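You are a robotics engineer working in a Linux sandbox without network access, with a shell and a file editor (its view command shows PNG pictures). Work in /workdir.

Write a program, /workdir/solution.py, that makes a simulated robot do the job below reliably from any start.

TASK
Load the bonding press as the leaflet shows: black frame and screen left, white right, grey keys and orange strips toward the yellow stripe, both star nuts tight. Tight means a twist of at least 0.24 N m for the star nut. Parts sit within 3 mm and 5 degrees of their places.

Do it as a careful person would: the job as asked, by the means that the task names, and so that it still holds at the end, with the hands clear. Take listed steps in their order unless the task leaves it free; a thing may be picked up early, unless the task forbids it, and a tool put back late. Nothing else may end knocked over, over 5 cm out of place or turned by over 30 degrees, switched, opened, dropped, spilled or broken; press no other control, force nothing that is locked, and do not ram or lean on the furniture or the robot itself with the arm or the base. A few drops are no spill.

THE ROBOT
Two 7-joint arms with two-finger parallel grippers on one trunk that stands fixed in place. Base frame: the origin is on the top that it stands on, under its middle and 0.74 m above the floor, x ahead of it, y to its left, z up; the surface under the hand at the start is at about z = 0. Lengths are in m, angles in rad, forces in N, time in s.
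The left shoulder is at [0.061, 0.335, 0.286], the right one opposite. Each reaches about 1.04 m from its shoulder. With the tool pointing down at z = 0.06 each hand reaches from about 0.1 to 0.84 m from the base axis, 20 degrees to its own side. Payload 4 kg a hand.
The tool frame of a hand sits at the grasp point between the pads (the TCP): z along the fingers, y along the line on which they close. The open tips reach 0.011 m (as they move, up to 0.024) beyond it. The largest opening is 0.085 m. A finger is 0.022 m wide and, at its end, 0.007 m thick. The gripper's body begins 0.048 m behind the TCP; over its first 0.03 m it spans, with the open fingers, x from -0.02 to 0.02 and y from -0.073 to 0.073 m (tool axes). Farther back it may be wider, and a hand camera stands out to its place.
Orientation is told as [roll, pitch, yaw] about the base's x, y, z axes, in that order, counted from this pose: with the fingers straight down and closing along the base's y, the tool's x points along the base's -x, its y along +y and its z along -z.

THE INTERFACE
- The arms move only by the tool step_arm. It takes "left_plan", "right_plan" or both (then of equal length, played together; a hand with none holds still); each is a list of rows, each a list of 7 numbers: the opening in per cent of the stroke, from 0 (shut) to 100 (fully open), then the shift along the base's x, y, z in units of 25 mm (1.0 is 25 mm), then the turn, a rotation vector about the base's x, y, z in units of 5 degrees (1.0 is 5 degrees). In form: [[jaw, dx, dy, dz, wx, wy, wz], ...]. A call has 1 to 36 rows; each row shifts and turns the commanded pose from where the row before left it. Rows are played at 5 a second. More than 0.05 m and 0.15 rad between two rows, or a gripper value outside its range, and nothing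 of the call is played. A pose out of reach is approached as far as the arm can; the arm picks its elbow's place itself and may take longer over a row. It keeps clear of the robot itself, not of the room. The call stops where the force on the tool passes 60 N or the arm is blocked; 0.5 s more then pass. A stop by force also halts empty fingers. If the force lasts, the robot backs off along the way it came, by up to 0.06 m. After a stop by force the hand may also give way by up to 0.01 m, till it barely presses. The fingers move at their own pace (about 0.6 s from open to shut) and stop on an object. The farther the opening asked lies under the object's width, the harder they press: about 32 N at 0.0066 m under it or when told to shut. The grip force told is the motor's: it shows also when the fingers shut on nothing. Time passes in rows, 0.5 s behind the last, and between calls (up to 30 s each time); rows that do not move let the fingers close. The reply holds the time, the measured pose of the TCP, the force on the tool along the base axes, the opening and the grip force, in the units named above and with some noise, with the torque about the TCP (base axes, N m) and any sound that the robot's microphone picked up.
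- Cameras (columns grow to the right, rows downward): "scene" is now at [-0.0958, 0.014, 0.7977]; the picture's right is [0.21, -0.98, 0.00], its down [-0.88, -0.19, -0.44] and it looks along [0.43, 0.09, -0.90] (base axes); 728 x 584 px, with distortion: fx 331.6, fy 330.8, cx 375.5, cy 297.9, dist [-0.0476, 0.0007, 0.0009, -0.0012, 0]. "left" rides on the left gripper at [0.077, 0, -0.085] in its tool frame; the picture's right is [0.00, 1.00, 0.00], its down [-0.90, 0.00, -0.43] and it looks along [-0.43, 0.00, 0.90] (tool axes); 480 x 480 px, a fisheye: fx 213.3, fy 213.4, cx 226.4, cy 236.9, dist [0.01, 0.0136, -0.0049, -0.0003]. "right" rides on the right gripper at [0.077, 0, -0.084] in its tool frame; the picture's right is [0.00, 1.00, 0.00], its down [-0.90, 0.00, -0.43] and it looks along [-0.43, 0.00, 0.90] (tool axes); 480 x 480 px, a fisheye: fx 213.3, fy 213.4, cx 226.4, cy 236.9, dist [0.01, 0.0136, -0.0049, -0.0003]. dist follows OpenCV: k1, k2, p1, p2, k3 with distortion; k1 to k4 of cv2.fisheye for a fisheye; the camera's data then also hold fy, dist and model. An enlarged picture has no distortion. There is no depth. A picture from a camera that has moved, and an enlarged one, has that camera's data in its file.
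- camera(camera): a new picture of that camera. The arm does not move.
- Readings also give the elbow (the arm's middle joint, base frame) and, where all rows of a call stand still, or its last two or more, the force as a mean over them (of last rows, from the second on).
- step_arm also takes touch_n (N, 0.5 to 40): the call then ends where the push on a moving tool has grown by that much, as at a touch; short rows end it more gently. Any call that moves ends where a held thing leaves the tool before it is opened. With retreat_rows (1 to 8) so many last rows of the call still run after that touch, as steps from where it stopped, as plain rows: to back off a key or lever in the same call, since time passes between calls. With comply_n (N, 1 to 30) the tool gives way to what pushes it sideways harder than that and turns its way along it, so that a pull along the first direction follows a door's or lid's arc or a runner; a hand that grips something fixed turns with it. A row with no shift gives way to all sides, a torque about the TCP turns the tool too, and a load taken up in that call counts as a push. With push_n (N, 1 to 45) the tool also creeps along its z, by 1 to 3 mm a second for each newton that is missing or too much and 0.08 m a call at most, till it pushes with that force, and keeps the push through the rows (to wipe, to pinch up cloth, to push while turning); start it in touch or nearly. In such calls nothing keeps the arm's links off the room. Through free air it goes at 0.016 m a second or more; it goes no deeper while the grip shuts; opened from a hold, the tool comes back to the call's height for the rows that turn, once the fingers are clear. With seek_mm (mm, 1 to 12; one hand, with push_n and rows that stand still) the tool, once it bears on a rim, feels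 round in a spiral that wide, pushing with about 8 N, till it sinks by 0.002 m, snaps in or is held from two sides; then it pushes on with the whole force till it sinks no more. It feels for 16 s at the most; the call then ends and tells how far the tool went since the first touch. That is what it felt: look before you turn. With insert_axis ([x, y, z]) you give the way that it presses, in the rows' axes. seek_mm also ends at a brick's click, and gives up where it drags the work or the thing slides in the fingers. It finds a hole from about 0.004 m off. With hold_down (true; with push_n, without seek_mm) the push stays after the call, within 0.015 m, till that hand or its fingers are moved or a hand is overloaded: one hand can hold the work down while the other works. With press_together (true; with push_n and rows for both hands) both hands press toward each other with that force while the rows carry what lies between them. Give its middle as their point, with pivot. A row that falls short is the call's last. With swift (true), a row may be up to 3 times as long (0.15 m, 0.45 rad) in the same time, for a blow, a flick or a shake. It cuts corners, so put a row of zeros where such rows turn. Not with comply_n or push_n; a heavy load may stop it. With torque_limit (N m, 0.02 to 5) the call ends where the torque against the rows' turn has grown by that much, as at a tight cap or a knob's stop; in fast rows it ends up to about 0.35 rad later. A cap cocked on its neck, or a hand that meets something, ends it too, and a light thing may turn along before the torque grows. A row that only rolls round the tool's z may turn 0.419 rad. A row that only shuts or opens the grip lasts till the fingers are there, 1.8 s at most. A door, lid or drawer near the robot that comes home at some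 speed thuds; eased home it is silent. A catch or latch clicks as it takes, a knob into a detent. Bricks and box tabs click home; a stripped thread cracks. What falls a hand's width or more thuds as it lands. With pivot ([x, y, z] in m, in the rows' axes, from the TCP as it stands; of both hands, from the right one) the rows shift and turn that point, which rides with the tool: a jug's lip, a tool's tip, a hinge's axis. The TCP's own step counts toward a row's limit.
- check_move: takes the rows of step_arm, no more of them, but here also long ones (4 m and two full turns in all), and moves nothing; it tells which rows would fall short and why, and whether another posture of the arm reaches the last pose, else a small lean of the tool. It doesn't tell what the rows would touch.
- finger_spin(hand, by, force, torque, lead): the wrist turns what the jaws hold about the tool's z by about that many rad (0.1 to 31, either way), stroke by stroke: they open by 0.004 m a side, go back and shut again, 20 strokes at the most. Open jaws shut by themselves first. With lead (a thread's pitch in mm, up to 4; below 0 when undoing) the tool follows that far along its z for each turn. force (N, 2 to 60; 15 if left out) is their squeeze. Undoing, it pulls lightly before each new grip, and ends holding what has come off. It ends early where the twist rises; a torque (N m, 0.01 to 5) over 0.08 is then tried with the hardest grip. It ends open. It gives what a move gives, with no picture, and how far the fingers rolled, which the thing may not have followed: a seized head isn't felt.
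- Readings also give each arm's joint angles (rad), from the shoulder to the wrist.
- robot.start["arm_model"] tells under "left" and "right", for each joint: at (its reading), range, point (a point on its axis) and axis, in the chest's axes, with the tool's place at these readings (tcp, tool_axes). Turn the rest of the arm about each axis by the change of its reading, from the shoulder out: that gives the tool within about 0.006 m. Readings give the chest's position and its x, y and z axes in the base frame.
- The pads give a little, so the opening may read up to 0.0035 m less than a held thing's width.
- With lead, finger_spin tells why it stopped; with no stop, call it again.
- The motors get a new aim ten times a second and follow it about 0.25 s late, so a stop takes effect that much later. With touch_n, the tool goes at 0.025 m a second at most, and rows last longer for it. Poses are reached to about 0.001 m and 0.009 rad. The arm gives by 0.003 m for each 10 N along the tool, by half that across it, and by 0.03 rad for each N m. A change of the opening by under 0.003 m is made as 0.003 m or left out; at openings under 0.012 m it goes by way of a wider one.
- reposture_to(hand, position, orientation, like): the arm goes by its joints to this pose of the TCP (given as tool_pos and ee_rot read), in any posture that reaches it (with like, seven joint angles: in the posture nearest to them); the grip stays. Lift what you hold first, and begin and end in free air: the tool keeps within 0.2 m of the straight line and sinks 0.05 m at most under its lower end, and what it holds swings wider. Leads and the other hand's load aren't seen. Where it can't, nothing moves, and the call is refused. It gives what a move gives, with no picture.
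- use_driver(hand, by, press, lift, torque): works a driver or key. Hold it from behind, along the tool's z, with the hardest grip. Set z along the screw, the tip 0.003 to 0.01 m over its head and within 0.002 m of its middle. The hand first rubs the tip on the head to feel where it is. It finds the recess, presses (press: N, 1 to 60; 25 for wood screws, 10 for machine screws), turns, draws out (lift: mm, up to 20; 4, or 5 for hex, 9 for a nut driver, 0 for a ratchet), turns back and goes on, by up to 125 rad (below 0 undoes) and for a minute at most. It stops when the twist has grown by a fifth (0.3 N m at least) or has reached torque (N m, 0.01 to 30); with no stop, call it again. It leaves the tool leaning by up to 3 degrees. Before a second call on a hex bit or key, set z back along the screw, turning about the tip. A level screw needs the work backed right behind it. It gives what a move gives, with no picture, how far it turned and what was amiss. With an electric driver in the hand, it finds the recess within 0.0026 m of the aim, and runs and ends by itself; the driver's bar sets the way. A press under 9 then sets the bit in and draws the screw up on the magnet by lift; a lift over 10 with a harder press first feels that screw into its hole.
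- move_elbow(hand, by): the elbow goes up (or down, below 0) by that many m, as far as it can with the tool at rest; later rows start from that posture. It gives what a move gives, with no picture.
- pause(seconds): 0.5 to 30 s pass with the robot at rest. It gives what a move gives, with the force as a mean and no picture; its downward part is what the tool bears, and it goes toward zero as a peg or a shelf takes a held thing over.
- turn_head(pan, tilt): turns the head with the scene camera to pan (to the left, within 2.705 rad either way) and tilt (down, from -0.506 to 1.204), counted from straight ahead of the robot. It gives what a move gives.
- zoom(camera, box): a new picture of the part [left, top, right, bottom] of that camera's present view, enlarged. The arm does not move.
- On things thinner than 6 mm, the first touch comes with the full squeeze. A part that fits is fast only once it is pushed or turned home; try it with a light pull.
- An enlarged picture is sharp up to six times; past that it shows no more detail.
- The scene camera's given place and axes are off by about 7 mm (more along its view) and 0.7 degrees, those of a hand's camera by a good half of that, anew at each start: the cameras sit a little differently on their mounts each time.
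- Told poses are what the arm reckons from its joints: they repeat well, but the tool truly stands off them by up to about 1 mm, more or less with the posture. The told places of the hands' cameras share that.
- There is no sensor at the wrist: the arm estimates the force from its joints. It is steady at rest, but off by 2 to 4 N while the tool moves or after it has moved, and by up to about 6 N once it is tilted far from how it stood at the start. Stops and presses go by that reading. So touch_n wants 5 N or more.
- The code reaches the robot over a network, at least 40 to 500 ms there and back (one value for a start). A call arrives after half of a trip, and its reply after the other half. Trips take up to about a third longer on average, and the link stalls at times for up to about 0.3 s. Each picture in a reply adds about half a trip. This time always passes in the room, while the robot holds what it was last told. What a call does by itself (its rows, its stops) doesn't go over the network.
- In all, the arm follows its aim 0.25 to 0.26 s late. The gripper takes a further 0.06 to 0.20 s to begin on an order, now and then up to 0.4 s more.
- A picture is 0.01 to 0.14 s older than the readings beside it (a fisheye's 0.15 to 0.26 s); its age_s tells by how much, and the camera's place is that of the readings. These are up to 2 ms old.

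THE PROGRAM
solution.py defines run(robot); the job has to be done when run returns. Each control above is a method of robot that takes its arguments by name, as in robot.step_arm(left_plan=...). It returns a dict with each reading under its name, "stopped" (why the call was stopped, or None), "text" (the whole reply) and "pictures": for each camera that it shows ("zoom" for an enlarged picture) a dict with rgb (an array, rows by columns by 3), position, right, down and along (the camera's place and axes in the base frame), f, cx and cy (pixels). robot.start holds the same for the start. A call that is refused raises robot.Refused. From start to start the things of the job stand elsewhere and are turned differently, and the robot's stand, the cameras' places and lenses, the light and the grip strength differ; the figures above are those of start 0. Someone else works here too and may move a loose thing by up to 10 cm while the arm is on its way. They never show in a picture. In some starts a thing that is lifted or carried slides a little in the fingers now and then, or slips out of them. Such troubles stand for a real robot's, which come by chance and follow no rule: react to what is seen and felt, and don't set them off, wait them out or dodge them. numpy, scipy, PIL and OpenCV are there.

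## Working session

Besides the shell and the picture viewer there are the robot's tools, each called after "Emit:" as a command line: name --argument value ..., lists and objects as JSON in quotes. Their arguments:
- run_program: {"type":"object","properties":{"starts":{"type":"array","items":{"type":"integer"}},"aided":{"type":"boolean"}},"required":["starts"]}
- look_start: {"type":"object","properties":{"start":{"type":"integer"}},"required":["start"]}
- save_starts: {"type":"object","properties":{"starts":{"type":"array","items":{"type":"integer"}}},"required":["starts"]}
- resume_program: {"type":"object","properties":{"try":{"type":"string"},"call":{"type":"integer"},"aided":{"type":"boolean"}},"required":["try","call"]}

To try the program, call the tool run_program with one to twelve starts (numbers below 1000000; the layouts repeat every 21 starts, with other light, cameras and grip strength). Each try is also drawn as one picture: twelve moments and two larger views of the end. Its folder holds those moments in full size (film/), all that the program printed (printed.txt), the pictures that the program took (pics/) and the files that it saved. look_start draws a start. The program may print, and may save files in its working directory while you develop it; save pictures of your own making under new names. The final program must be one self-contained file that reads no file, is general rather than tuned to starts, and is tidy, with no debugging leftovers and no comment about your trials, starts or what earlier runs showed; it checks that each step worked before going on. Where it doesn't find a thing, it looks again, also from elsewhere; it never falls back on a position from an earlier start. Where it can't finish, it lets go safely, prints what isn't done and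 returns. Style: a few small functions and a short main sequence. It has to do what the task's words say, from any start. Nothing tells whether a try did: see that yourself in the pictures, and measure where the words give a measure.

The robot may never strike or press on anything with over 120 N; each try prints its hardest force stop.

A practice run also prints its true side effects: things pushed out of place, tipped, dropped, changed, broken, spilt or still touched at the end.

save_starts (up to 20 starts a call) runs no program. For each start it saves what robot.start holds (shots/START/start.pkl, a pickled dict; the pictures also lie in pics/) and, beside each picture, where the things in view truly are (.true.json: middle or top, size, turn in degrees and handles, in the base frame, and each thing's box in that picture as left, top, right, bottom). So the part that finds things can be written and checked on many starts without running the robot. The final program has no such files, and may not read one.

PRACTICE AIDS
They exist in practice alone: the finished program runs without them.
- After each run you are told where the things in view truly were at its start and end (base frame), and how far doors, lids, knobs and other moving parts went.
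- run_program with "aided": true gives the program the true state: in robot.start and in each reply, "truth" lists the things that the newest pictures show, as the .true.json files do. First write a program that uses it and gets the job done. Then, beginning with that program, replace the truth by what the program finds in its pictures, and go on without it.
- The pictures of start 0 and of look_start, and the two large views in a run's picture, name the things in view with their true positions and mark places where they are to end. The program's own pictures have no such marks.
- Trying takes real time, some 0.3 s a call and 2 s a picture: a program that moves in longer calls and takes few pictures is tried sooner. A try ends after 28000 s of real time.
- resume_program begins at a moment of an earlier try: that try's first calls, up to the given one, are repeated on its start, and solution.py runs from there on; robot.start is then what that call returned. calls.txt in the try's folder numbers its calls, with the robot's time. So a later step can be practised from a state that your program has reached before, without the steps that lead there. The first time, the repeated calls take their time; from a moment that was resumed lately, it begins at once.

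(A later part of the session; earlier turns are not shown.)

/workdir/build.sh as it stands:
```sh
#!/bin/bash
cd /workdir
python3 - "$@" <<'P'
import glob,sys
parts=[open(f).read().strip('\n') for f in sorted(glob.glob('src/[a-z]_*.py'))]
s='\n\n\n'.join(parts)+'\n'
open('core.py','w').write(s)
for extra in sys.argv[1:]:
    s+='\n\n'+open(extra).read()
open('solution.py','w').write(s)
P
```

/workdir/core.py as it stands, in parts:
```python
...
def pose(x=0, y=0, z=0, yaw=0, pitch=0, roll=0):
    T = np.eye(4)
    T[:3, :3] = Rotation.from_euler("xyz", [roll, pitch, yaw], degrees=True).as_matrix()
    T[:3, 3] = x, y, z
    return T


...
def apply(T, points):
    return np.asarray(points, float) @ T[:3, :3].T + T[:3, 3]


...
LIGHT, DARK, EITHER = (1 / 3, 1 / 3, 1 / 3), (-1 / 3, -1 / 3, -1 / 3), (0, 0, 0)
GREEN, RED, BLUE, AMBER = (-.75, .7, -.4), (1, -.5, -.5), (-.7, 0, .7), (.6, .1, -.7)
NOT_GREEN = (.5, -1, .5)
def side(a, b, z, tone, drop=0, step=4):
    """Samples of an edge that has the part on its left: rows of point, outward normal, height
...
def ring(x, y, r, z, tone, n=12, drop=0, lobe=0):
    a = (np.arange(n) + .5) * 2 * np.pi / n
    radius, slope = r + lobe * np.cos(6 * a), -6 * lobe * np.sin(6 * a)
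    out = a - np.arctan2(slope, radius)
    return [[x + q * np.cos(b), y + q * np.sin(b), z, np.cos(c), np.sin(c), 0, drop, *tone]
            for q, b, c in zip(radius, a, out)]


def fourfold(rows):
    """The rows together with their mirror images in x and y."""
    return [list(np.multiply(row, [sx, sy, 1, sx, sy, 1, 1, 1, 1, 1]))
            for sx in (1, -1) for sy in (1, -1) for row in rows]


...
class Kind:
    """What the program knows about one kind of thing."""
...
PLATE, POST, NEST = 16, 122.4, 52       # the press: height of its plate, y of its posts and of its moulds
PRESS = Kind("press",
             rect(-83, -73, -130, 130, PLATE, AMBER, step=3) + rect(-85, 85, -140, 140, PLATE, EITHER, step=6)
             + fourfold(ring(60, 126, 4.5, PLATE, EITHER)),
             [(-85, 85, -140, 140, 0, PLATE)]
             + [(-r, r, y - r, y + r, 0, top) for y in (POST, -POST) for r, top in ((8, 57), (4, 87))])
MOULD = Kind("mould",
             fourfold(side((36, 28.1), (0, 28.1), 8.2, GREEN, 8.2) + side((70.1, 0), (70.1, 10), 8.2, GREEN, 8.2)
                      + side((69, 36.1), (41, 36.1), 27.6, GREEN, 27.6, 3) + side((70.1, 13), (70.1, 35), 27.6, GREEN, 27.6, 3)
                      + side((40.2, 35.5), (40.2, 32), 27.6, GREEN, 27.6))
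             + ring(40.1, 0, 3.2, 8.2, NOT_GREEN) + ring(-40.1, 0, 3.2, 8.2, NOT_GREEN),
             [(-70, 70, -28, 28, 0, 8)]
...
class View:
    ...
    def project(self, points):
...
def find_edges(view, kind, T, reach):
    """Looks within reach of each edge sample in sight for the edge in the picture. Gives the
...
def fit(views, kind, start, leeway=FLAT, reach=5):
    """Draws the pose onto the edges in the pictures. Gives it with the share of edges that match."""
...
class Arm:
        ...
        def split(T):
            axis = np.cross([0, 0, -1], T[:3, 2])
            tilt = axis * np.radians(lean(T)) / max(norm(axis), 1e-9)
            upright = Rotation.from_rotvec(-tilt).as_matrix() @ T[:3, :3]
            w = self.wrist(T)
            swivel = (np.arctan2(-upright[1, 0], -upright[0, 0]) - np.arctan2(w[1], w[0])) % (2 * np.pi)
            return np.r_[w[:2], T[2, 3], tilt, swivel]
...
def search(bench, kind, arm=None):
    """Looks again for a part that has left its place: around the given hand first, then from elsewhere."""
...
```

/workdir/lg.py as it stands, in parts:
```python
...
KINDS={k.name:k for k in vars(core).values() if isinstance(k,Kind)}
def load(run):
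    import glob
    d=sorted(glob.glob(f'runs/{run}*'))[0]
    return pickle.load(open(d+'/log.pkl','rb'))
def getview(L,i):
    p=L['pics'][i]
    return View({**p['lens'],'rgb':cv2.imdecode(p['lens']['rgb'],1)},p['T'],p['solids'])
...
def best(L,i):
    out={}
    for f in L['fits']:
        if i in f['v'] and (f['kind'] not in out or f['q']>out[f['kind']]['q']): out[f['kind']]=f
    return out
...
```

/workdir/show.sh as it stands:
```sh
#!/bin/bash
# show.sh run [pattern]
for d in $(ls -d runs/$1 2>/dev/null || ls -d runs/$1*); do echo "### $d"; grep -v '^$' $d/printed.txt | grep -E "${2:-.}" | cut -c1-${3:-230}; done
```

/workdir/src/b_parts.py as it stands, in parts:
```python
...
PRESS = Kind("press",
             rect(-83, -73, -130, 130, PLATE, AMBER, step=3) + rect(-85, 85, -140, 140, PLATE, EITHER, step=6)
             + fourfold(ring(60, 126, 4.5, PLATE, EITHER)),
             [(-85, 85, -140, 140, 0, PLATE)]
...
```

```bash
cd /workdir && cat > t5.py <<'P'
from lg import *
import glob,collections
G={'stripe-x':side((-83,129),(-83,-129),PLATE,AMBER,step=3),'stripe+x':side((-73,-129),(-73,129),PLATE,AMBER,step=3),
'stripe-y':side((-82,-130),(-74,-130),PLATE,AMBER,step=3)+side((-74,130),(-82,130),PLATE,AMBER,step=3),
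'plate x':side((-85,139),(-85,-139),PLATE,EITHER,step=6)+side((85,-139),(85,139),PLATE,EITHER,step=6),
'plate y':side((-84,-140),(84,-140),PLATE,EITHER,step=6)+side((84,140),(-84,140),PLATE,EITHER,step=6),
'screws':fourfold(ring(60,126,4.5,PLATE,EITHER))}
M={'floor y':fourfold(side((36, 28.1), (0, 28.1), 8.2, GREEN, 8.2)),'floor x':fourfold(side((70.1, 0), (70.1, 10), 8.2, GREEN, 8.2)),
'wall y':fourfold(side((69, 36.1), (41, 36.1), 27.6, GREEN, 27.6, 3)),'wall x':fourfold(side((70.1, 13), (70.1, 35), 27.6, GREEN, 27.6, 3)),
'wall end':fourfold(side((40.2, 35.5), (40.2, 32), 27.6, GREEN, 27.6)),'pins':ring(40.1, 0, 3.2, 8.2, NOT_GREEN) + ring(-40.1, 0, 3.2, 8.2, NOT_GREEN)}
def resid(v,rows,boxes,T,reach=2):
    k=Kind('x',rows,boxes); e=find_edges(v,k,T,reach)
    if e is None: return []
    pts,ac,off,sc,st=e
    cam=apply(inv(T),v.T[:3,3]); out=[]
    for p,a,o,s,t in zip(pts,ac,off,sc,st):
        if t<.12: continue
        i=np.argmin(norm(k.edges[:,:2]-p[:2],axis=1)); n=k.edges[i,3:6]
        d=np.diff(v.project(apply(T,[p,p+.1*n])),axis=0)[0]@a*10
        out.append((bool((cam-p)@n>0),o/d,d))
    return out
R=collections.defaultdict(list)
for run in ['016_start1','016_start13','016_start16','016_start19']:
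    L=load(run)
    for f in L['fits']:
        if f['kind']=='loaded press' and f['q']>.6 or f['kind']=='press' and f['q']>.8 and 'calibrate' in f['who']:
            for i in f['v']:
                v=getview(L,i); tag=('cal' if f['kind']=='press' else 'fish' if v.lens.get('model')=='fisheye' else 'zoom')
                for g,rows in G.items():
                    for fc,r,d in resid(v,rows,PRESS.boxes,f['T']): R[tag,g,fc].append((r,d))
                if f['kind']!='press':
                  for y in (NEST,-NEST):
                    for g,rows in M.items():
                        for fc,r,d in resid(v,rows,MOULD.boxes,f['T']@pose(0,y,PLATE)): R[tag,'m '+g,fc].append((r,d))
for k in sorted(R):
    a=np.array(R[k]); print(k,len(a),np.percentile(a[:,0],[25,50,75]),'px/mm %.1f'%np.median(a[:,1]))
P
python3 t5.py
```

```text
('cal', 'plate x', False) 2115 [-0.4  -0.04  0.23] px/mm 0.4
('cal', 'plate y', False) 1108 [-0.56 -0.21  0.05] px/mm 0.4
('cal', 'screws', False) 506 [-2.02 -1.44 -0.87] px/mm 0.4
('cal', 'screws', True) 489 [-1.63 -0.85 -0.21] px/mm 0.4
('cal', 'stripe+x', True) 1974 [-1.12 -0.63 -0.18] px/mm 0.4
('cal', 'stripe-x', False) 1977 [-0.32 -0.01  0.36] px/mm 0.4
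('cal', 'stripe-y', False) 132 [-0.64  0.24  0.65] px/mm 0.4
('fish', 'm floor x', False) 344 [-0.55 -0.13  0.39] px/mm 1.0
('fish', 'm floor x', True) 576 [-0.27  0.06  0.33] px/mm 1.3
('fish', 'm floor y', False) 259 [-0.81 -0.57 -0.32] px/mm 0.7
('fish', 'm floor y', True) 1825 [-0.46 -0.19  0.06] px/mm 1.0
('fish', 'm pins', False) 73 [-0.78 -0.61 -0.35] px/mm 1.0
('fish', 'm pins', True) 42 [-0.47 -0.17  0.4 ] px/mm 1.1
('fish', 'm wall end', False) 560 [-0.37 -0.11  0.16] px/mm 1.2
('fish', 'm wall end', True) 415 [-0.29  0.04  0.38] px/mm 0.8
('fish', 'm wall x', False) 2144 [-0.55 -0.16  0.23] px/mm 0.9
('fish', 'm wall x', True) 1747 [-0.42 -0.05  0.31] px/mm 1.2
('fish', 'm wall y', False) 5169 [-0.56 -0.2   0.08] px/mm 1.0
('fish', 'm wall y', True) 1722 [-0.4  -0.14  0.12] px/mm 0.9
('fish', 'plate x', False) 5469 [-0.47 -0.11  0.16] px/mm 1.0
('fish', 'plate x', True) 1799 [-0.35 -0.04  0.19] px/mm 1.4
('fish', 'plate y', False) 4545 [-0.67 -0.27  0.12] px/mm 0.7
('fish', 'plate y', True) 56 [-0.78 -0.26  0.  ] px/mm 0.9
('fish', 'screws', False) 1439 [-1.58 -0.95 -0.4 ] px/mm 0.8
('fish', 'screws', True) 1503 [-0.74 -0.19  0.28] px/mm 0.8
('fish', 'stripe+x', False) 1449 [-1.32 -1.1  -0.88] px/mm 1.3
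('fish', 'stripe+x', True) 2536 [-1.54 -1.19 -0.62] px/mm 0.9
('fish', 'stripe-x', False) 4078 [-0.13  0.13  0.38] px/mm 0.9
('fish', 'stripe-x', True) 774 [-0.06  0.08  0.24] px/mm 1.3
('fish', 'stripe-y', False) 469 [0.07 0.52 0.98] px/mm 0.6
('fish', 'stripe-y', True) 6 [-0.47 -0.4  -0.32] px/mm 1.0
('zoom', 'm floor x', False) 185 [-0.48  0.09  0.66] px/mm 1.4
('zoom', 'm floor x', True) 280 [-0.6  -0.24  0.02] px/mm 2.8
('zoom', 'm floor y', False) 299 [-0.7   0.49  1.48] px/mm 2.4
('zoom', 'm floor y', True) 1759 [-0.47 -0.21 -0.06] px/mm 2.1
('zoom', 'm pins', False) 50 [-0.28 -0.12  0.09] px/mm 1.6
('zoom', 'm pins', True) 48 [-0.43 -0.25 -0.02] px/mm 1.8
('zoom', 'm wall end', False) 328 [-0.06  0.11  0.56] px/mm 2.8
('zoom', 'm wall end', True) 304 [-0.44 -0.17  0.07] px/mm 1.8
('zoom', 'm wall x', False) 1022 [-0.47 -0.13  0.19] px/mm 1.6
('zoom', 'm wall x', True) 714 [-0.94 -0.57 -0.19] px/mm 2.7
('zoom', 'm wall y', False) 2853 [-0.15 -0.    0.12] px/mm 2.7
('zoom', 'm wall y', True) 1146 [-0.27 -0.01  0.15] px/mm 2.2
('zoom', 'plate x', False) 2965 [-0.5  -0.06  0.06] px/mm 2.6
('zoom', 'plate x', True) 1040 [-0.23 -0.05  0.03] px/mm 3.3
('zoom', 'plate y', False) 1844 [-0.15 -0.02  0.08] px/mm 2.2
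('zoom', 'plate y', True) 45 [-0.05  0.01  0.04] px/mm 2.6
('zoom', 'screws', False) 714 [-1.02 -0.35 -0.1 ] px/mm 2.2
('zoom', 'screws', True) 840 [-0.51 -0.2   0.01] px/mm 2.3
('zoom', 'stripe+x', False) 911 [-1.04 -0.96 -0.89] px/mm 2.9
('zoom', 'stripe+x', True) 1522 [-1.61 -1.16 -0.92] px/mm 1.7
('zoom', 'stripe-x', False) 2152 [-0.04  0.09  0.57] px/mm 1.8
('zoom', 'stripe-x', True) 451 [-0.07 -0.03  0.01] px/mm 3.3
('zoom', 'stripe-y', False) 174 [0.62 0.75 0.95] px/mm 2.4
```

```bash
cd /workdir && cat > t6.py <<'P'
exec(open('t5.py').read().split('R=collections')[0])
R=collections.defaultdict(list)
def name(k,i):
    e=k.edges[i]; n=e[3:5]
    if abs(n[0])>.999: return f"x={e[0]:.1f} n{n[0]:+.0f} z{e[2]}"
    if abs(n[1])>.999: return f"|y|={abs(e[1]):.1f} n{n[1]*np.sign(e[1]):+.0f} z{e[2]}"
    return f"round z{e[2]}"
for run in sys.argv[2:]:
    L=load(run); best={}
    for f in L['fits']:
        if f['kind'] in ('press','loaded press','bar') or f['q']<.7 or not re.search(sys.argv[1],f['kind']): continue
        if 'look_at' not in f['who'] and 'in_hand' not in f['who'] and 'settle' not in f['who']: continue
        key=(f['v'][0],f['kind'])
        if key not in best or f['q']>best[key]['q']: best[key]=f
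    for (i,kn),f in best.items():
        v=getview(L,i); k=KINDS[kn]
        if v.lens.get('model')=='fisheye': continue
        T,q=fit([v],k,f['T'],(3,3,3,2,.2,.2),1.5)
        e=find_edges(v,k,T,1.5)
        pts,ac,off,sc,st=e; cam=apply(inv(T),v.T[:3,3])
        for p,a,o,s,t in zip(pts,ac,off,sc,st):
            if t<.12: continue
            j=np.argmin(norm(k.edges[:,:2]-p[:2],axis=1)); n=k.edges[j,3:6]
            d=np.diff(v.project(apply(T,[p,p+.1*n])),axis=0)[0]@a*10
            if d>1: R[kn,name(k,j),bool((cam-p)@n>0)].append((o/d,d))
for k in sorted(R):
    a=np.array(R[k])
    if len(a)>10: print(k,len(a),np.percentile(a[:,0],[25,50,75]),'px/mm %.1f'%np.median(a[:,1]))
P
sed -i '1s/^/import re\n/' t6.py; python3 t6.py . 016_start1 016_start13 016_start16 016_start19
```

```text
('black frame', 'round z5.0', False) 159 [0.02 0.04 0.08] px/mm 3.2
('black frame', 'round z5.0', True) 127 [0.01 0.03 0.06] px/mm 3.3
('black frame', 'x=-40.5 n-1 z5.0', False) 210 [-0.13 -0.02  0.04] px/mm 1.8
('black frame', 'x=-44.4 n+1 z5.0', True) 266 [0.05 0.1  0.23] px/mm 1.7
('black frame', 'x=-56.6 n-1 z5.0', False) 266 [-0.05  0.01  0.08] px/mm 1.6
('black frame', 'x=40.5 n+1 z5.0', True) 240 [-0.03 -0.01  0.01] px/mm 3.0
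('black frame', '|y|=18.2 n+1 z5.0', False) 167 [0.   0.07 0.15] px/mm 2.4
('black frame', '|y|=18.2 n+1 z5.0', True) 12 [0.02 0.03 0.08] px/mm 2.9
('black frame', '|y|=21.2 n+1 z5.0', False) 900 [-0.02  0.03  0.07] px/mm 2.7
('black frame', '|y|=21.2 n+1 z5.0', True) 60 [0.02 0.04 0.06] px/mm 3.0
('black screen', 'x=-43.0 n-1 z4.2', False) 28 [0.   0.04 0.15] px/mm 1.9
('black screen', 'x=-43.0 n-1 z4.2', True) 49 [0.08 0.12 0.17] px/mm 3.1
('black screen', 'x=-48.5 n+1 z4.2', False) 168 [0.06 0.1  0.14] px/mm 3.2
('black screen', 'x=-48.5 n+1 z4.2', True) 150 [0.08 0.11 0.15] px/mm 1.8
('black screen', 'x=-54.6 n-1 z4.2', False) 150 [0.08 0.11 0.22] px/mm 1.8
('black screen', 'x=-54.6 n-1 z4.2', True) 168 [0.05 0.1  0.14] px/mm 3.3
('black screen', 'x=-60.0 n-1 z4.0', False) 34 [-0.22 -0.16 -0.05] px/mm 1.7
('black screen', 'x=-60.0 n-1 z4.0', True) 42 [-0.42 -0.14  0.11] px/mm 3.3
('black screen', 'x=45.0 n+1 z4.2', False) 33 [0.06 0.2  0.26] px/mm 2.1
('black screen', 'x=45.0 n+1 z4.2', True) 31 [0.05 0.12 0.18] px/mm 3.2
('black screen', 'x=54.5 n-1 z4.2', False) 99 [0.05 0.07 0.11] px/mm 3.5
('black screen', 'x=54.5 n-1 z4.2', True) 198 [0.01 0.06 0.12] px/mm 1.9
('black screen', 'x=56.0 n+1 z4.2', False) 198 [-0.    0.06  0.16] px/mm 1.9
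('black screen', 'x=56.0 n+1 z4.2', True) 99 [-0.01  0.02  0.04] px/mm 3.5
('black screen', 'x=60.0 n+1 z4.0', False) 51 [-0.22 -0.11 -0.06] px/mm 1.9
('black screen', 'x=60.0 n+1 z4.0', True) 23 [-0.21 -0.09  0.04] px/mm 3.6
('black screen', '|y|=11.4 n-1 z4.2', True) 100 [0.01 0.04 0.11] px/mm 3.0
('black screen', '|y|=20.6 n+1 z4.2', False) 91 [0.05 0.11 0.18] px/mm 3.0
('black screen', '|y|=25.0 n+1 z4.2', False) 215 [0.   0.09 0.17] px/mm 2.8
('black screen', '|y|=25.0 n+1 z4.2', True) 27 [0.08 0.15 0.23] px/mm 2.3
('black screen', '|y|=27.5 n+1 z4.0', False) 306 [-0.2  -0.09  0.01] px/mm 2.7
('black screen', '|y|=4.5 n+1 z4.2', False) 98 [0.03 0.06 0.13] px/mm 3.0
('block', 'x=-61.0 n-1 z7.0', False) 390 [-0.    0.06  0.15] px/mm 1.8
('block', 'x=-61.0 n-1 z7.0', True) 381 [-0.06  0.    0.06] px/mm 3.1
('block', 'x=61.0 n+1 z7.0', False) 309 [-0.11  0.    0.1 ] px/mm 1.8
('block', 'x=61.0 n+1 z7.0', True) 414 [-0.04  0.01  0.07] px/mm 3.0
('block', '|y|=28.5 n+1 z7.0', False) 2691 [-0.1  -0.02  0.06] px/mm 2.6
('block', '|y|=28.5 n+1 z7.0', True) 237 [-0.17 -0.06  0.06] px/mm 1.8
('mould', 'round z8.2', False) 282 [-0.17  0.02  0.14] px/mm 1.7
('mould', 'round z8.2', True) 333 [-0.19 -0.02  0.12] px/mm 1.8
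('mould', 'x=-40.2 n+1 z27.6', False) 100 [-0.07  0.02  0.13] px/mm 2.1
('mould', 'x=-40.2 n+1 z27.6', True) 34 [-0.35 -0.27 -0.07] px/mm 1.4
('mould', 'x=-70.1 n-1 z27.6', False) 120 [-0.15 -0.03  0.07] px/mm 1.3
('mould', 'x=-70.1 n-1 z27.6', True) 289 [-0.07  0.    0.08] px/mm 2.1
('mould', 'x=-70.1 n-1 z8.2', False) 31 [-0.    0.12  0.17] px/mm 1.2
('mould', 'x=-70.1 n-1 z8.2', True) 85 [-0.14 -0.05  0.01] px/mm 2.2
('mould', 'x=40.2 n-1 z27.6', False) 52 [-0.    0.05  0.12] px/mm 2.5
('mould', 'x=40.2 n-1 z27.6', True) 68 [-0.36 -0.25 -0.09] px/mm 1.4
('mould', 'x=70.1 n+1 z27.6', False) 189 [-0.13 -0.03  0.11] px/mm 1.3
('mould', 'x=70.1 n+1 z27.6', True) 72 [-0.02  0.03  0.07] px/mm 2.6
('mould', 'x=70.1 n+1 z8.2', False) 56 [-0.15 -0.08  0.12] px/mm 1.2
('mould', 'x=70.1 n+1 z8.2', True) 17 [-0.02 -0.01  0.01] px/mm 3.0
('mould', '|y|=28.1 n+1 z8.2', False) 999 [-0.11  0.01  0.2 ] px/mm 2.0
('mould', '|y|=28.1 n+1 z8.2', True) 66 [-0.23 -0.14 -0.08] px/mm 1.7
('mould', '|y|=36.1 n+1 z27.6', False) 1160 [-0.07  0.    0.05] px/mm 2.1
('mould', '|y|=36.1 n+1 z27.6', True) 49 [-0.06  0.04  0.11] px/mm 1.8
('nut', 'round z18.9', False) 1853 [-0.04 -0.01  0.03] px/mm 3.9
('nut', 'round z18.9', True) 1055 [-0.01  0.01  0.03] px/mm 4.1
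('nut', 'round z19.6', False) 599 [-0.01  0.02  0.05] px/mm 4.1
('nut', 'round z19.6', True) 558 [-0.06 -0.03  0.  ] px/mm 4.3
('nut', '|y|=17.0 n+1 z18.9', False) 121 [-0.02 -0.    0.01] px/mm 3.7
('nut', '|y|=17.0 n+1 z18.9', True) 86 [-0.    0.01  0.03] px/mm 3.9
('pad', 'x=-61.0 n-1 z5.0', False) 570 [-0.15 -0.03  0.06] px/mm 1.6
('pad', 'x=-61.0 n-1 z5.0', True) 80 [-0.01  0.01  0.06] px/mm 3.5
('pad', 'x=61.0 n+1 z5.0', False) 90 [-0.09  0.01  0.13] px/mm 1.7
('pad', 'x=61.0 n+1 z5.0', True) 656 [-0.06 -0.01  0.05] px/mm 3.4
('pad', '|y|=28.5 n+1 z5.0', False) 3105 [-0.07 -0.    0.06] px/mm 2.8
('pad', '|y|=28.5 n+1 z5.0', True) 102 [-0.32 -0.08  0.07] px/mm 1.2
('white frame', 'round z5.0', False) 151 [-0.07 -0.02  0.02] px/mm 2.1
('white frame', 'round z5.0', True) 147 [-0.05 -0.01  0.02] px/mm 2.1
('white frame', 'x=-40.5 n-1 z5.0', False) 20 [-0.1  -0.09 -0.06] px/mm 1.7
('white frame', 'x=-40.5 n-1 z5.0', True) 219 [-0.13 -0.07 -0.04] px/mm 2.9
('white frame', 'x=-44.4 n+1 z5.0', False) 322 [-0.12 -0.08 -0.05] px/mm 3.0
('white frame', 'x=-44.4 n+1 z5.0', True) 42 [-0.2   0.02  0.1 ] px/mm 1.8
('white frame', 'x=-56.6 n-1 z5.0', False) 42 [-0.14  0.11  0.13] px/mm 1.7
('white frame', 'x=-56.6 n-1 z5.0', True) 318 [-0.1  -0.06 -0.03] px/mm 3.1
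('white frame', 'x=-61.9 n-1 z6.4', True) 81 [0.03 0.16 0.2 ] px/mm 3.1
('white frame', 'x=40.5 n+1 z5.0', False) 171 [-0.16 -0.06  0.  ] px/mm 1.8
('white frame', 'x=40.5 n+1 z5.0', True) 30 [-0.04 -0.03  0.03] px/mm 3.0
('white frame', 'x=61.9 n+1 z6.4', False) 77 [-0.01  0.09  0.26] px/mm 1.7
('white frame', 'x=61.9 n+1 z6.4', True) 12 [-0.62 -0.23  0.21] px/mm 3.2
('white frame', '|y|=18.2 n+1 z5.0', False) 184 [-0.08 -0.04 -0.01] px/mm 3.1
('white frame', '|y|=18.2 n+1 z5.0', True) 24 [-0.08 -0.02  0.01] px/mm 2.8
('white frame', '|y|=21.2 n+1 z5.0', False) 680 [-0.05 -0.    0.05] px/mm 2.7
('white frame', '|y|=21.2 n+1 z5.0', True) 120 [-0.03  0.    0.03] px/mm 2.6
('white frame', '|y|=29.4 n+1 z6.4', False) 460 [-0.04  0.02  0.07] px/mm 2.7
('white frame', '|y|=29.4 n+1 z6.4', True) 43 [-0.18 -0.08 -0.04] px/mm 2.6
('white screen', 'x=-43.0 n-1 z4.2', False) 186 [-0.1  -0.04  0.07] px/mm 2.0
('white screen', 'x=-48.5 n+1 z4.2', True) 286 [-0.02  0.04  0.17] px/mm 2.0
('white screen', 'x=-54.6 n-1 z4.2', False) 287 [-0.07 -0.03  0.03] px/mm 1.9
('white screen', 'x=-60.0 n-1 z4.0', False) 120 [-0.08  0.07  0.19] px/mm 1.8
('white screen', 'x=45.0 n+1 z4.2', False) 32 [-0.01  0.    0.02] px/mm 2.9
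('white screen', 'x=45.0 n+1 z4.2', True) 159 [-0.03  0.03  0.08] px/mm 3.2
('white screen', 'x=54.5 n-1 z4.2', False) 220 [-0.08 -0.03 -0.01] px/mm 3.5
('white screen', 'x=54.5 n-1 z4.2', True) 44 [-0.07 -0.04 -0.03] px/mm 2.9
('white screen', 'x=56.0 n+1 z4.2', False) 44 [-0.12 -0.11 -0.1 ] px/mm 3.0
('white screen', 'x=56.0 n+1 z4.2', True) 220 [-0.12 -0.08 -0.04] px/mm 3.5
('white screen', 'x=60.0 n+1 z4.0', False) 20 [0.03 0.04 0.09] px/mm 3.0
('white screen', 'x=60.0 n+1 z4.0', True) 96 [-0.37 -0.14 -0.02] px/mm 3.5
('white screen', '|y|=11.4 n-1 z4.2', True) 88 [-0.1  -0.05  0.01] px/mm 2.4
('white screen', '|y|=20.6 n+1 z4.2', False) 90 [-0.07 -0.03  0.06] px/mm 2.4
('white screen', '|y|=25.0 n+1 z4.2', False) 622 [-0.05 -0.    0.05] px/mm 2.7
('white screen', '|y|=25.0 n+1 z4.2', True) 28 [-0.02  0.01  0.03] px/mm 2.2
('white screen', '|y|=27.5 n+1 z4.0', False) 547 [-0.01  0.05  0.11] px/mm 2.7
('white screen', '|y|=27.5 n+1 z4.0', True) 28 [-0.28 -0.25 -0.12] px/mm 2.2
('white screen', '|y|=4.5 n+1 z4.2', False) 86 [-0.1  -0.05  0.05] px/mm 2.4
```

```bash
cd /workdir && sed -i 's/rect(-83, -73, -130, 130, PLATE, AMBER, step=3)/rect(-83, -74, -130.8, 130.8, PLATE, AMBER, step=3)/; s/ring(60, 126, 4.5, PLATE, EITHER)/ring(60, 126, 4.25, PLATE, EITHER)/' src/b_parts.py && ./build.sh dev.py && cat > t7.py <<'P'
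import re
from lg import *
PR={'016_start1':(258,150),'016_start13':(208,100),'016_start16':(258,150),'016_start19':(258,-50)}
A=[]
for run,pr in PR.items():
    L=load(run); t=open(f'runs/{run}/printed.txt').read()
    for m in re.finditer(r'look_at <([a-z ]+?) \[([^\]]+?)\]> -> view q=(\S+)/\d+ #(\d+) truth \[([^\]]+?)\].*\n.*sight -> \[([^\]]+?)\].*\n.*inspect -> seated',t):
        k=m[1]; T=pose(*np.array(m[2].split(),float)); i=int(m[4]); tr=np.array(m[5].split(),float)-[*pr,0]
        f=[f for f in L['fits'] if 'sight' in f['who'] and f['v'][0]==i][0]
        vs=[getview(L,j) for j in f['v']]
        for v in vs: v.solids=L['pics'][f['v'][1]]['solids']
        side_=np.sign(apply(inv(f['T']),vs[0].T[:3,3])[0])
        out=[]
        for model,views in ((None,None),(KINDS[f['kind']],vs),(PRESS,vs),(PRESS,vs[:1]),(PRESS,vs[1:])):
            P=f['T'] if model is None else fit(views,model,f['start'],f['leeway'],f['reach'])[0]
            out.append((tr[0]-(inv(P)@T)[0,3])*side_)
        if k not in('nut','bar'): A.append(out)
        print(run[-3:],f'{k:13s}',side_,np.array(out),'press',(pr[0]-f['T'][0,3])*side_)
print(np.mean(A,0),np.std(A,0))
P
python3 t7.py
```

```text
rt1 mould         1.0 [0.14 0.12 0.12 0.14 0.06] press 0.5739140816813233
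rt1 mould         1.0 [0.46 0.43 0.43 0.4  0.68] press 0.7905662927861385
rt1 black frame   1.0 [1.26 1.26 1.3  1.36 1.11] press -0.0399772081261176
rt1 white frame   -1.0 [1.3  1.21 1.19 1.15 1.45] press 0.5591119796925454
rt1 black screen  1.0 [0.51 0.51 0.5  0.48 0.98] press -0.5324511771067364
rt1 white screen  1.0 [-0.01  0.02  0.03  0.01  0.41] press -0.6377485421309075
rt1 pad           1.0 [0.39 0.4  0.39 0.41 0.7 ] press -0.6496890036544869
rt1 pad           -1.0 [0.88 0.85 0.83 0.78 1.06] press 0.11019677056299315
rt1 block         1.0 [1.18 1.17 1.15 1.14 1.76] press -1.1016348802524476
rt1 block         1.0 [1.51 1.53 1.53 1.49 1.93] press 0.367770274554573
t13 mould         1.0 [-0.15 -0.18 -0.18 -0.06 -0.33] press 0.5818905049913781
t13 mould         1.0 [0.24 0.25 0.25 0.25 0.21] press -0.4399045673324906
t13 black frame   1.0 [0.59 0.57 0.5  0.52 0.52] press 0.27187984788886865
t13 white frame   -1.0 [1.03 0.99 0.96 0.9  1.29] press 0.088896104201865
t13 black screen  -1.0 [0.48 0.62 0.67 0.64 0.98] press 0.8383953952484546
t13 white screen  1.0 [0.8  0.79 0.8  0.79 0.83] press 0.3562625844820104
t13 pad           1.0 [ 0.31  0.31 -0.35 -1.12 -0.07] press -0.27434663328793363
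t13 pad           1.0 [ 1.05  0.98  0.9  -0.34  0.88] press 0.085193754773087
t13 block         -1.0 [1.07 1.1  1.14 1.1  1.51] press -0.2529941785996641
t13 block         1.0 [0.39 0.43 0.4  0.39 0.71] press 0.052785221926711756
t13 bar           -1.0 [0.97 1.02 1.21 1.19 1.19] press 0.036387198345920524
t13 nut           1.0 [-0.78 -0.83 -0.42 -0.51 -0.3 ] press -0.24452129964970482
t13 nut           1.0 [ 0.37 -0.35 -0.35 -0.82 -0.09] press -0.7484676786502291
t16 mould         1.0 [ 0.61  0.57  0.57 -0.01  0.49] press 0.027929599358856194
t16 mould         1.0 [0.34 0.35 0.35 0.29 0.32] press -0.5916027198513802
t16 black frame   1.0 [ 1.26  1.27  1.15 -0.05  1.11] press -0.2942311702192342
t16 white frame   -1.0 [1.13 1.1  1.06 1.03 1.27] press 0.5692290984818555
t16 black screen  1.0 [-0.35 -0.38 -0.37 -1.67 -0.47] press -0.30891338033126203
t16 white screen  1.0 [-0.35 -0.31 -0.26 -0.26 -0.32] press -0.162651840091371
t16 pad           1.0 [0.2  0.2  0.14 0.12 0.21] press 0.029690975435357814
t16 pad           1.0 [0.93 0.91 0.94 1.01 0.85] press -0.08155652877184139
t16 block         1.0 [0.83 0.81 0.81 0.8  0.85] press 0.07346123057925524
t16 block         1.0 [0.19 0.21 0.26 0.25 0.19] press -0.03588547139008824
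t16 bar           -1.0 [0.75 0.81 0.87 0.86 0.88] press 0.3668171975124892
t16 nut           1.0 [-0.49 -0.66 -0.64 -0.53  0.53] press 0.5158586340971851
t16 nut           1.0 [-0.05 -0.05 -0.19 -0.43  0.43] press 0.5512977730808188
t19 mould         -1.0 [0.29 0.19 0.19 0.05 0.32] press 0.7151005354946278
t19 mould         1.0 [0.26 0.28 0.28 0.29 0.58] press 0.14398138775931102
t19 black frame   1.0 [1.17 1.15 1.07 1.06 1.1 ] press -0.07203285558210837
t19 white frame   -1.0 [1.3  1.24 1.18 1.14 1.41] press -0.12163760763576192
t19 black screen  -1.0 [0.62 0.63 0.64 0.62 0.92] press 0.6646828307264059
t19 white screen  1.0 [0.84 0.87 0.87 0.86 0.88] press 0.7514733020116751
t19 pad           1.0 [0.96 0.95 0.92 0.93 0.99] press 0.1261220350239114
t19 pad           1.0 [1.06 1.06 1.13 1.15 1.33] press 0.09563455346255978
t19 block         1.0 [0.59 0.59 0.58 0.56 0.71] press 0.24964955453208404
t19 block         1.0 [1.27 1.28 1.25 1.28 1.22] press -0.3942892980301167
t19 bar           -1.0 [-0.04  0.02  0.18  0.17  0.13] press 0.10729448213322712
t19 nut           -1.0 [0.1  0.32 0.54 0.39 0.46] press 1.0741247621189132
t19 nut           1.0 [ 0.5   0.28  0.02 -0.12  0.89] press 0.5268950537421233
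[0.66 0.66 0.63 0.5  0.77] [0.48 0.47 0.48 0.64 0.55]
```

```bash
cd /workdir && cat > t8.py <<'P'
from lg import *
for run in ['016_start1','016_start19']:
    L=load(run)
    for i in (0,1,2,3,4,8,9,10,50,51,52,53): 
        p=L['pics'][i]['lens']; print(i,{k:v for k,v in p.items() if k not in('rgb','position','right','down','along')})
    A=[]
    for f in L['fits']:
        if 'in_hand' in f['who'] and f['q']>.7 and f['kind'] not in('bar',):
            i=f['v'][0]; k=KINDS[f['kind']]
            if L['pics'][i+1]['lens'].get('model')!='fisheye' or not np.allclose(L['pics'][i+1]['T'],L['pics'][i]['T'],atol=.2): continue
            a,b=getview(L,i),getview(L,i+1)
            Ta=fit([a],k,f['T'],(3,3,.01,2,.01,.01),1.5)[0]; Tb=fit([b],k,f['T'],(3,3,.01,2,.01,.01),1.5)[0]
            ca,cb=apply(inv(a.T),Ta[:3,3]),apply(inv(b.T),Tb[:3,3])
            d=np.degrees(ca[:2]/ca[2]-cb[:2]/cb[2]); A.append([*d,a.lens['f']])
    A=np.array(A); print(run,np.median(A,0),A.std(0)); print(A[np.argsort(A[:,2])])
P
python3 t8.py; cat start0/pics/000_left.json
```

```text
0 {'f': 351.9, 'cx': 375.5, 'cy': 297.9, 'fy': 351.1, 'dist': array([-0.05,  0.  ,  0.  , -0.  ,  0.  ]), 'model': 'radial', 'age_s': 0.084}
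1 {'f': 1657.9, 'cx': 679.6, 'cy': 237.8, 'age_s': 0.11}
2 {'f': 111.9, 'cx': 239.8, 'cy': 239.8, 'age_s': 0.214}
3 {'f': 111.9, 'cx': 239.8, 'cy': 239.8, 'age_s': 0.187}
4 {'f': 111.9, 'cx': 239.8, 'cy': 239.8, 'age_s': 0.198}
8 {'f': 213.3, 'cx': 226.4, 'cy': 236.9, 'fy': 213.4, 'dist': array([ 0.01,  0.01, -0.  , -0.  ]), 'model': 'fisheye', 'age_s': 0.207}
9 {'f': 235.7, 'cx': -25.6, 'cy': -25.6, 'age_s': 0.212}
10 {'f': 531.9, 'cx': 702.6, 'cy': 337.2, 'age_s': 0.187}
50 {'f': 199.5, 'cx': 239.6, 'cy': 235.9, 'age_s': 0.21}
51 {'f': 213.3, 'cx': 226.4, 'cy': 236.9, 'fy': 213.4, 'dist': array([ 0.01,  0.01, -0.  , -0.  ]), 'model': 'fisheye', 'age_s': 0.199}
52 {'f': 195.5, 'cx': 232.2, 'cy': 235.8, 'age_s': 0.204}
53 {'f': 213.3, 'cx': 226.4, 'cy': 236.9, 'fy': 213.4, 'dist': array([ 0.01,  0.01, -0.  , -0.  ]), 'model': 'fisheye', 'age_s': 0.192}
016_start1 [  0.1    0.07 365.05] [ 0.05  0.1  62.91]
[[  0.08   0.06 195.5 ]
 [  0.09   0.08 199.5 ]
 [  0.06   0.02 232.4 ]
 [  0.1    0.03 233.  ]
 [  0.03   0.15 350.2 ]
 [  0.06   0.14 350.2 ]
 [  0.12   0.12 354.3 ]
 [  0.12   0.11 355.1 ]
 [  0.1    0.05 360.5 ]
 [  0.1    0.11 361.8 ]
 [  0.14   0.24 368.3 ]
 [  0.1    0.1  368.9 ]
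 [  0.24   0.1  370.5 ]
 [  0.09  -0.05 371.1 ]
 [  0.11  -0.02 371.3 ]
 [  0.11   0.1  371.9 ]
 [  0.24  -0.17 376.5 ]
 [  0.07  -0.09 385.5 ]
 [  0.13   0.07 389.5 ]
 [  0.16  -0.1  391.7 ]]
0 {'f': 398.5, 'cx': 375.5, 'cy': 297.9, 'fy': 397.6, 'dist': array([-0.05,  0.  ,  0.  , -0.  ,  0.  ]), 'model': 'radial', 'age_s': 0.024}
1 {'f': 1677.2, 'cx': 261.6, 'cy': 228.5, 'age_s': 0.038}
2 {'f': 111.9, 'cx': 239.8, 'cy': 239.8, 'age_s': 0.194}
3 {'f': 111.9, 'cx': 239.8, 'cy': 239.8, 'age_s': 0.208}
4 {'f': 111.9, 'cx': 239.8, 'cy': 239.8, 'age_s': 0.215}
8 {'f': 213.3, 'cx': 226.4, 'cy': 236.9, 'fy': 213.4, 'dist': array([ 0.01,  0.01, -0.  , -0.  ]), 'model': 'fisheye', 'age_s': 0.217}
9 {'f': 701.3, 'cx': 731.3, 'cy': 166.1, 'age_s': 0.205}
10 {'f': 808.2, 'cx': 110.6, 'cy': 383.0, 'age_s': 0.206}
50 {'f': 1091.9, 'cx': 563.8, 'cy': 528.0, 'age_s': 0.2}
51 {'f': 1138.1, 'cx': 361.2, 'cy': -91.7, 'age_s': 0.199}
52 {'f': 213.3, 'cx': 226.4, 'cy': 236.9, 'fy': 213.4, 'dist': array([ 0.01,  0.01, -0.  , -0.  ]), 'model': 'fisheye', 'age_s': 0.207}
53 {'f': 771.8, 'cx': -54.9, 'cy': -305.0, 'age_s': 0.185}
016_start19 [  0.11   0.07 360.7 ] [  0.06   0.07 140.05]
[[  0.06  -0.   170.4 ]
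 [  0.07   0.01 173.1 ]
 [  0.13   0.07 202.3 ]
 [  0.06   0.05 204.1 ]
 [  0.05   0.02 206.3 ]
 [  0.1    0.04 209.2 ]
 [  0.09   0.12 305.1 ]
 [  0.11   0.1  305.8 ]
 [  0.09   0.06 307.1 ]
 [  0.2    0.11 340.5 ]
 [  0.22  -0.07 341.3 ]
 [  0.11   0.07 360.1 ]
 [  0.12  -0.04 360.7 ]
 [  0.12  -0.04 363.3 ]
 [  0.09   0.04 364.8 ]
 [  0.11   0.03 367.6 ]
 [  0.09   0.09 370.1 ]
 [  0.09   0.1  370.1 ]
 [  0.13   0.08 370.1 ]
 [  0.13   0.11 521.5 ]
 [  0.22   0.1  525.9 ]
 [ -0.     0.2  561.9 ]
 [ -0.     0.18 565.9 ]
 [  0.2    0.15 658.3 ]
 [  0.15   0.16 659.4 ]]
{"position": [0.3447, 0.427, 0.4175], "right": [-0.0069, 1.0, -0.0022], "down": [0.903, 0.0072, 0.4296], "along": [0.4296, 0.001, -0.903], "f": 213.3, "cx": 226.4, "cy": 236.9, "fy": 213.4, "dist": [0.01, 0.0136, -0.0049, -0.0003], "model": "fisheye", "age_s": 0.225}
```

```bash
cd /workdir && for r in 016_start13 016_start16 016_start19; do ./show.sh $r . 190 | awk '/###/{print} /== nut 1/,/END/' | grep -E "###|==|route|bear_down ->|SPIN|resists|inspect|search|detect|STOP" ; done
```

```text
### runs/016_start13
== nut 1 at call [842.4, 578]
 [578] route <nut [386.46 491.54  -2.34  18.69  -0.    -0.01]> -> <left cost 1 grip [  0.     0.    30.32 180.    -0.     0.  ] to [131.09 -22.65   0.   -30.25]>
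 [605] bear_down -> True short -0.2
 [612] inspect -> astray truth [340  77  10] -60.0 t0 lies [ 132.61 -146.14  -71.13   29.68   -0.01   -0.05]
 [612] route <nut [339.    77.08  -1.44  29.79  -0.02  -0.05]> -> <right cost 3 grip [  0.     0.    30.32 120.    -0.     0.  ] to [  0.  122.4  70.   60. ]>
 [637] bear_down -> True short 8.5
   SPIN [996.8, 638] 14.486 6 [0.2077, 0.2231, 0.1061] [1.56, 0.848, 0.492, 1.299, -0.407, 1.11, -2.937] [-0.13, 0.22, -0.12] None
   SPIN [1056.4, 639] 12.566 5 [0.2083, 0.2222, 0.1047] [1.553, 0.85, 0.497, 1.302, -0.428, 1.112, -2.918] [-0.29, 0.18, -0.07] None
   SPIN [1130.7, 640] 10.996 7 [0.2086, 0.2226, 0.1032] [1.274, 0.817, -0.047, 1.295, 0.026, 1.04, -1.016] [0.05, -0.08, -0.14] the twist at the wrist rose to the torque asked for
 [648] resists -> True q=0.64/10 #176 truth [208 222  80] -58.0 t0 [33.0, 33.0, 33.0, 33.0, 32.4, 32.4, 32.3, 32.4]
 [655] inspect -> seated truth [208 222  80] -58.0 t0 lies [  0.79  -0.06  -0.08 -27.98  -0.01   0.01]
== nut -1 at call [1150.2, 655]
 [655] route <nut [ 386.35 -272.9    -2.08   16.51   -0.      0.02]> -> <right cost 0 grip [  0.     0.    30.32 180.    -0.     0.  ] to [   0.  -122.4   70.    60. ]>
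 [678] bear_down -> True short 7.5
   SPIN [1249.1, 679] 16.057 6 [0.2082, -0.0218, 0.1054] [1.606, 0.452, 0.66, 2.15, -0.456, 0.682, -3.072] [-0.06, 0.13, -0.16] None
   SPIN [1309.3, 680] 12.566 5 [0.2079, -0.0219, 0.1033] [1.613, 0.452, 0.661, 2.166, -0.466, 0.66, -3.067] [0.13, 0.07, -0.07] None
   SPIN [1372.8, 681] 9.652 6 [0.2085, -0.0216, 0.1025] [1.049, 0.407, -0.086, 2.143, 0.058, 0.59, -0.911] [-0.19, 0.32, -0.09] the twist at the wrist rose to the torque asked for
 [689] resists -> True q=0.86/10 #186 truth [208 -22  80] -177.0 t0 [34.8, 34.6, 34.6, 34.6, 33.1, 33.2, 33.2, 33.1, 33.1]
 [696] inspect -> seated truth [208 -22  80] -177.0 t0 lies [ -0.38  -0.93  -0.41 -26.86  -0.     0.  ]
### runs/016_start16
== nut 1 at call [804.5, 505]
 [505] route <nut [439.32 587.42  -1.14  38.48   0.01  -0.01]> -> <left cost 1 grip [  0.     0.    30.32 120.    -0.     0.  ] to [138.29 -25.47   0.   -13.6 ]>
 [531] bear_down -> True short -0.2
 [538] inspect -> astray truth [396 124  10] -104.0 t0 lies [ 138.06 -147.72  -70.52  -13.54   -0.02   -0.02]
 [538] route <nut [395.67 124.87  -0.68 -13.96  -0.02  -0.03]> -> <right cost 3 grip [  0.     0.    30.32 -60.    -0.     0.  ] to [  0.  122.4  70.   -0. ]>
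 [563] bear_down -> True short 7.5
   SPIN [968.4, 564] 16.406 6 [0.2583, 0.272, 0.1054] [1.433, 0.962, 0.447, 1.033, -0.401, 1.215, -2.768] [-0.09, 0.12, 0.07] None
   SPIN [1028.1, 565] 12.566 5 [0.2578, 0.2716, 0.1042] [1.442, 0.953, 0.443, 1.054, -0.386, 1.187, -2.775] [0.16, 0.3, 0.13] None
   SPIN [1082.5, 566] 8.762 5 [0.2576, 0.2721, 0.1026] [1.344, 0.932, 0.215, 1.058, -0.192, 1.143, -1.887] [-0.15, 0.44, 0.09] the twist at the wrist rose to the torque asked for
 [584] resists -> True q=0.76/20 #152 truth [258 272  80] -123.0 t0 [32.0, 32.0, 32.0, 32.1, 27.5, 27.5, 27.6, 27.6, 27.5, 27.5]
 [591] inspect -> seated truth [258 272  80] -123.0 t0 lies [ 0.49 -0.32  0.38 27.05 -0.01 -0.03]
== nut -1 at call [1123.3, 591]
 [591] route <nut [ 409.3  -295.1    -1.94   31.02   -0.      0.02]> -> <right cost 0 grip [   0.      0.     30.32 -120.     -0.      0.  ] to [  -0.  -122.4   70.    60. ]>
 [614] bear_down -> True short 7.7
   SPIN [1228.2, 615] 17.104 6 [0.2584, 0.0283, 0.1055] [1.557, 0.585, 0.717, 1.943, -0.529, 0.812, -2.985] [-0.25, 0.31, 0.13] None
   SPIN [1288.0, 616] 12.566 5 [0.2582, 0.0281, 0.1039] [1.541, 0.578, 0.695, 1.951, -0.525, 0.792, -2.988] [-0.1, -0.04, 0.0] None
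   SPIN [1342.2, 617] 8.308 5 [0.2581, 0.0279, 0.1037] [1.222, 0.508, 0.22, 1.941, -0.166, 0.7, -1.627] [-0.08, 0.43, 0.17] the twist at the wrist rose to the torque asked for
 [625] resists -> True q=0.91/10 #162 truth [258  28  80] 1.0 t0 [32.7, 32.7, 32.7, 32.7, 32.8, 30.8, 30.8, 30.8, 30.8]
 [632] inspect -> seated truth [258  28  80] 1.0 t0 lies [  0.06  -0.62  -1.01 -29.45  -0.01   0.02]
### runs/016_start19
== nut 1 at call [1189.5, 686]
 [686] route <nut [456.9  373.56  -1.39 -19.55  -0.    -0.01]> -> <left cost 0 grip [  0.     0.    30.32 180.    -0.     0.  ] to [  0.  122.4  70.  -60. ]>
 [712] bear_down -> True short 8.1
   SPIN [1307.3, 713] 16.406 6 [0.2575, 0.0719, 0.1054] [0.077, 0.799, -1.306, 2.176, 0.997, 0.99, 2.92] [-0.4, 0.12, -0.11] None
   SPIN [1366.9, 714] 12.566 5 [0.2587, 0.0721, 0.1031] [0.065, 0.836, -1.332, 2.169, 1.014, 1.019, 2.911] [-0.22, 0.08, -0.1] None
   SPIN [1422.1, 715] 8.849 5 [0.2583, 0.0719, 0.1013] [0.136, 0.691, -1.131, 2.168, 0.871, 0.855, 2.138] [-0.28, 0.16, 0.0] the twist at the wrist rose to the torque asked for
 [723] resists -> True q=0.71/10 #213 truth [258  72  80] 57.0 t0 [28.0, 28.0, 28.1, 27.3, 27.3, 27.3, 27.3]
 [730] inspect -> seated truth [258  72  80] 57.0 t0 lies [ 0.1   0.2  -0.55 26.84  0.02 -0.01]
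== nut -1 at call [1448.3, 730]
 [730] route <nut [  73.9  -190.54  -16.03   11.81    0.      0.  ]> -> <right cost 17 grip [   5.83   10.1    42.03 -120.    -30.      0.  ] to [ 107.13 -311.06    0.   -153.13]>
 [743] detect right nut -> [[  70.5  -193.59   -1.46   12.46   -0.01    0.02]] q=0.94/21 #218
 [743] search nut -> <nut [  70.5  -193.59   -1.46   12.46   -0.01    0.02]>
 [743] route <nut [  70.5  -193.59   -1.46   12.46   -0.01    0.02]> -> <right cost 20 grip [   5.83   10.1    32.69 -120.    -30.      0.  ] to [ 107.13 -311.06    0.   -153.13]>
 [768] bear_down -> True short 1.0
 [775] inspect -> astray truth [ 366 -360   10] -2.0 t0 lies [ 107.55 -187.15  -70.25   27.78    0.01   -0.01]
 [775] route <nut [ 365.59 -359.31   -0.45   27.74    0.     -0.01]> -> <right cost 3 grip [   0.      0.     30.32 -120.     -0.      0.  ] to [  -0.  -122.4   70.    60. ]>
 [801] bear_down -> True short 7.6
   SPIN [1652.9, 802] 17.977 6 [0.2585, -0.1716, 0.1051] [1.614, 0.508, 1.292, 2.414, -0.752, 0.747, -3.068] [0.4, 0.18, -0.15] None
   SPIN [1716.9, 803] 13.09 5 [0.2579, -0.1708, 0.1025] [1.665, 1.066, 1.84, 2.426, -1.035, 1.361, -3.065] [0.32, -0.03, -0.04] None
   SPIN [1769.9, 804] 6.946 5 [0.2587, -0.1719, 0.1013] [1.473, 0.401, 1.047, 2.421, -0.627, 0.618, -0.679] [-0.05, 0.2, -0.16] the twist at the wrist rose to the torque asked for
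 [817] resists -> True q=0.82/15 #235 truth [ 258 -172   80] -5.0 t0 [31.3, 31.4, 31.3, 31.4, 26.2, 26.2, 25.6, 25.6]
 [824] inspect -> seated truth [ 258 -172   80] -5.0 t0 lies [-0.5   0.6  -1.32 25.48 -0.01  0.01]
```

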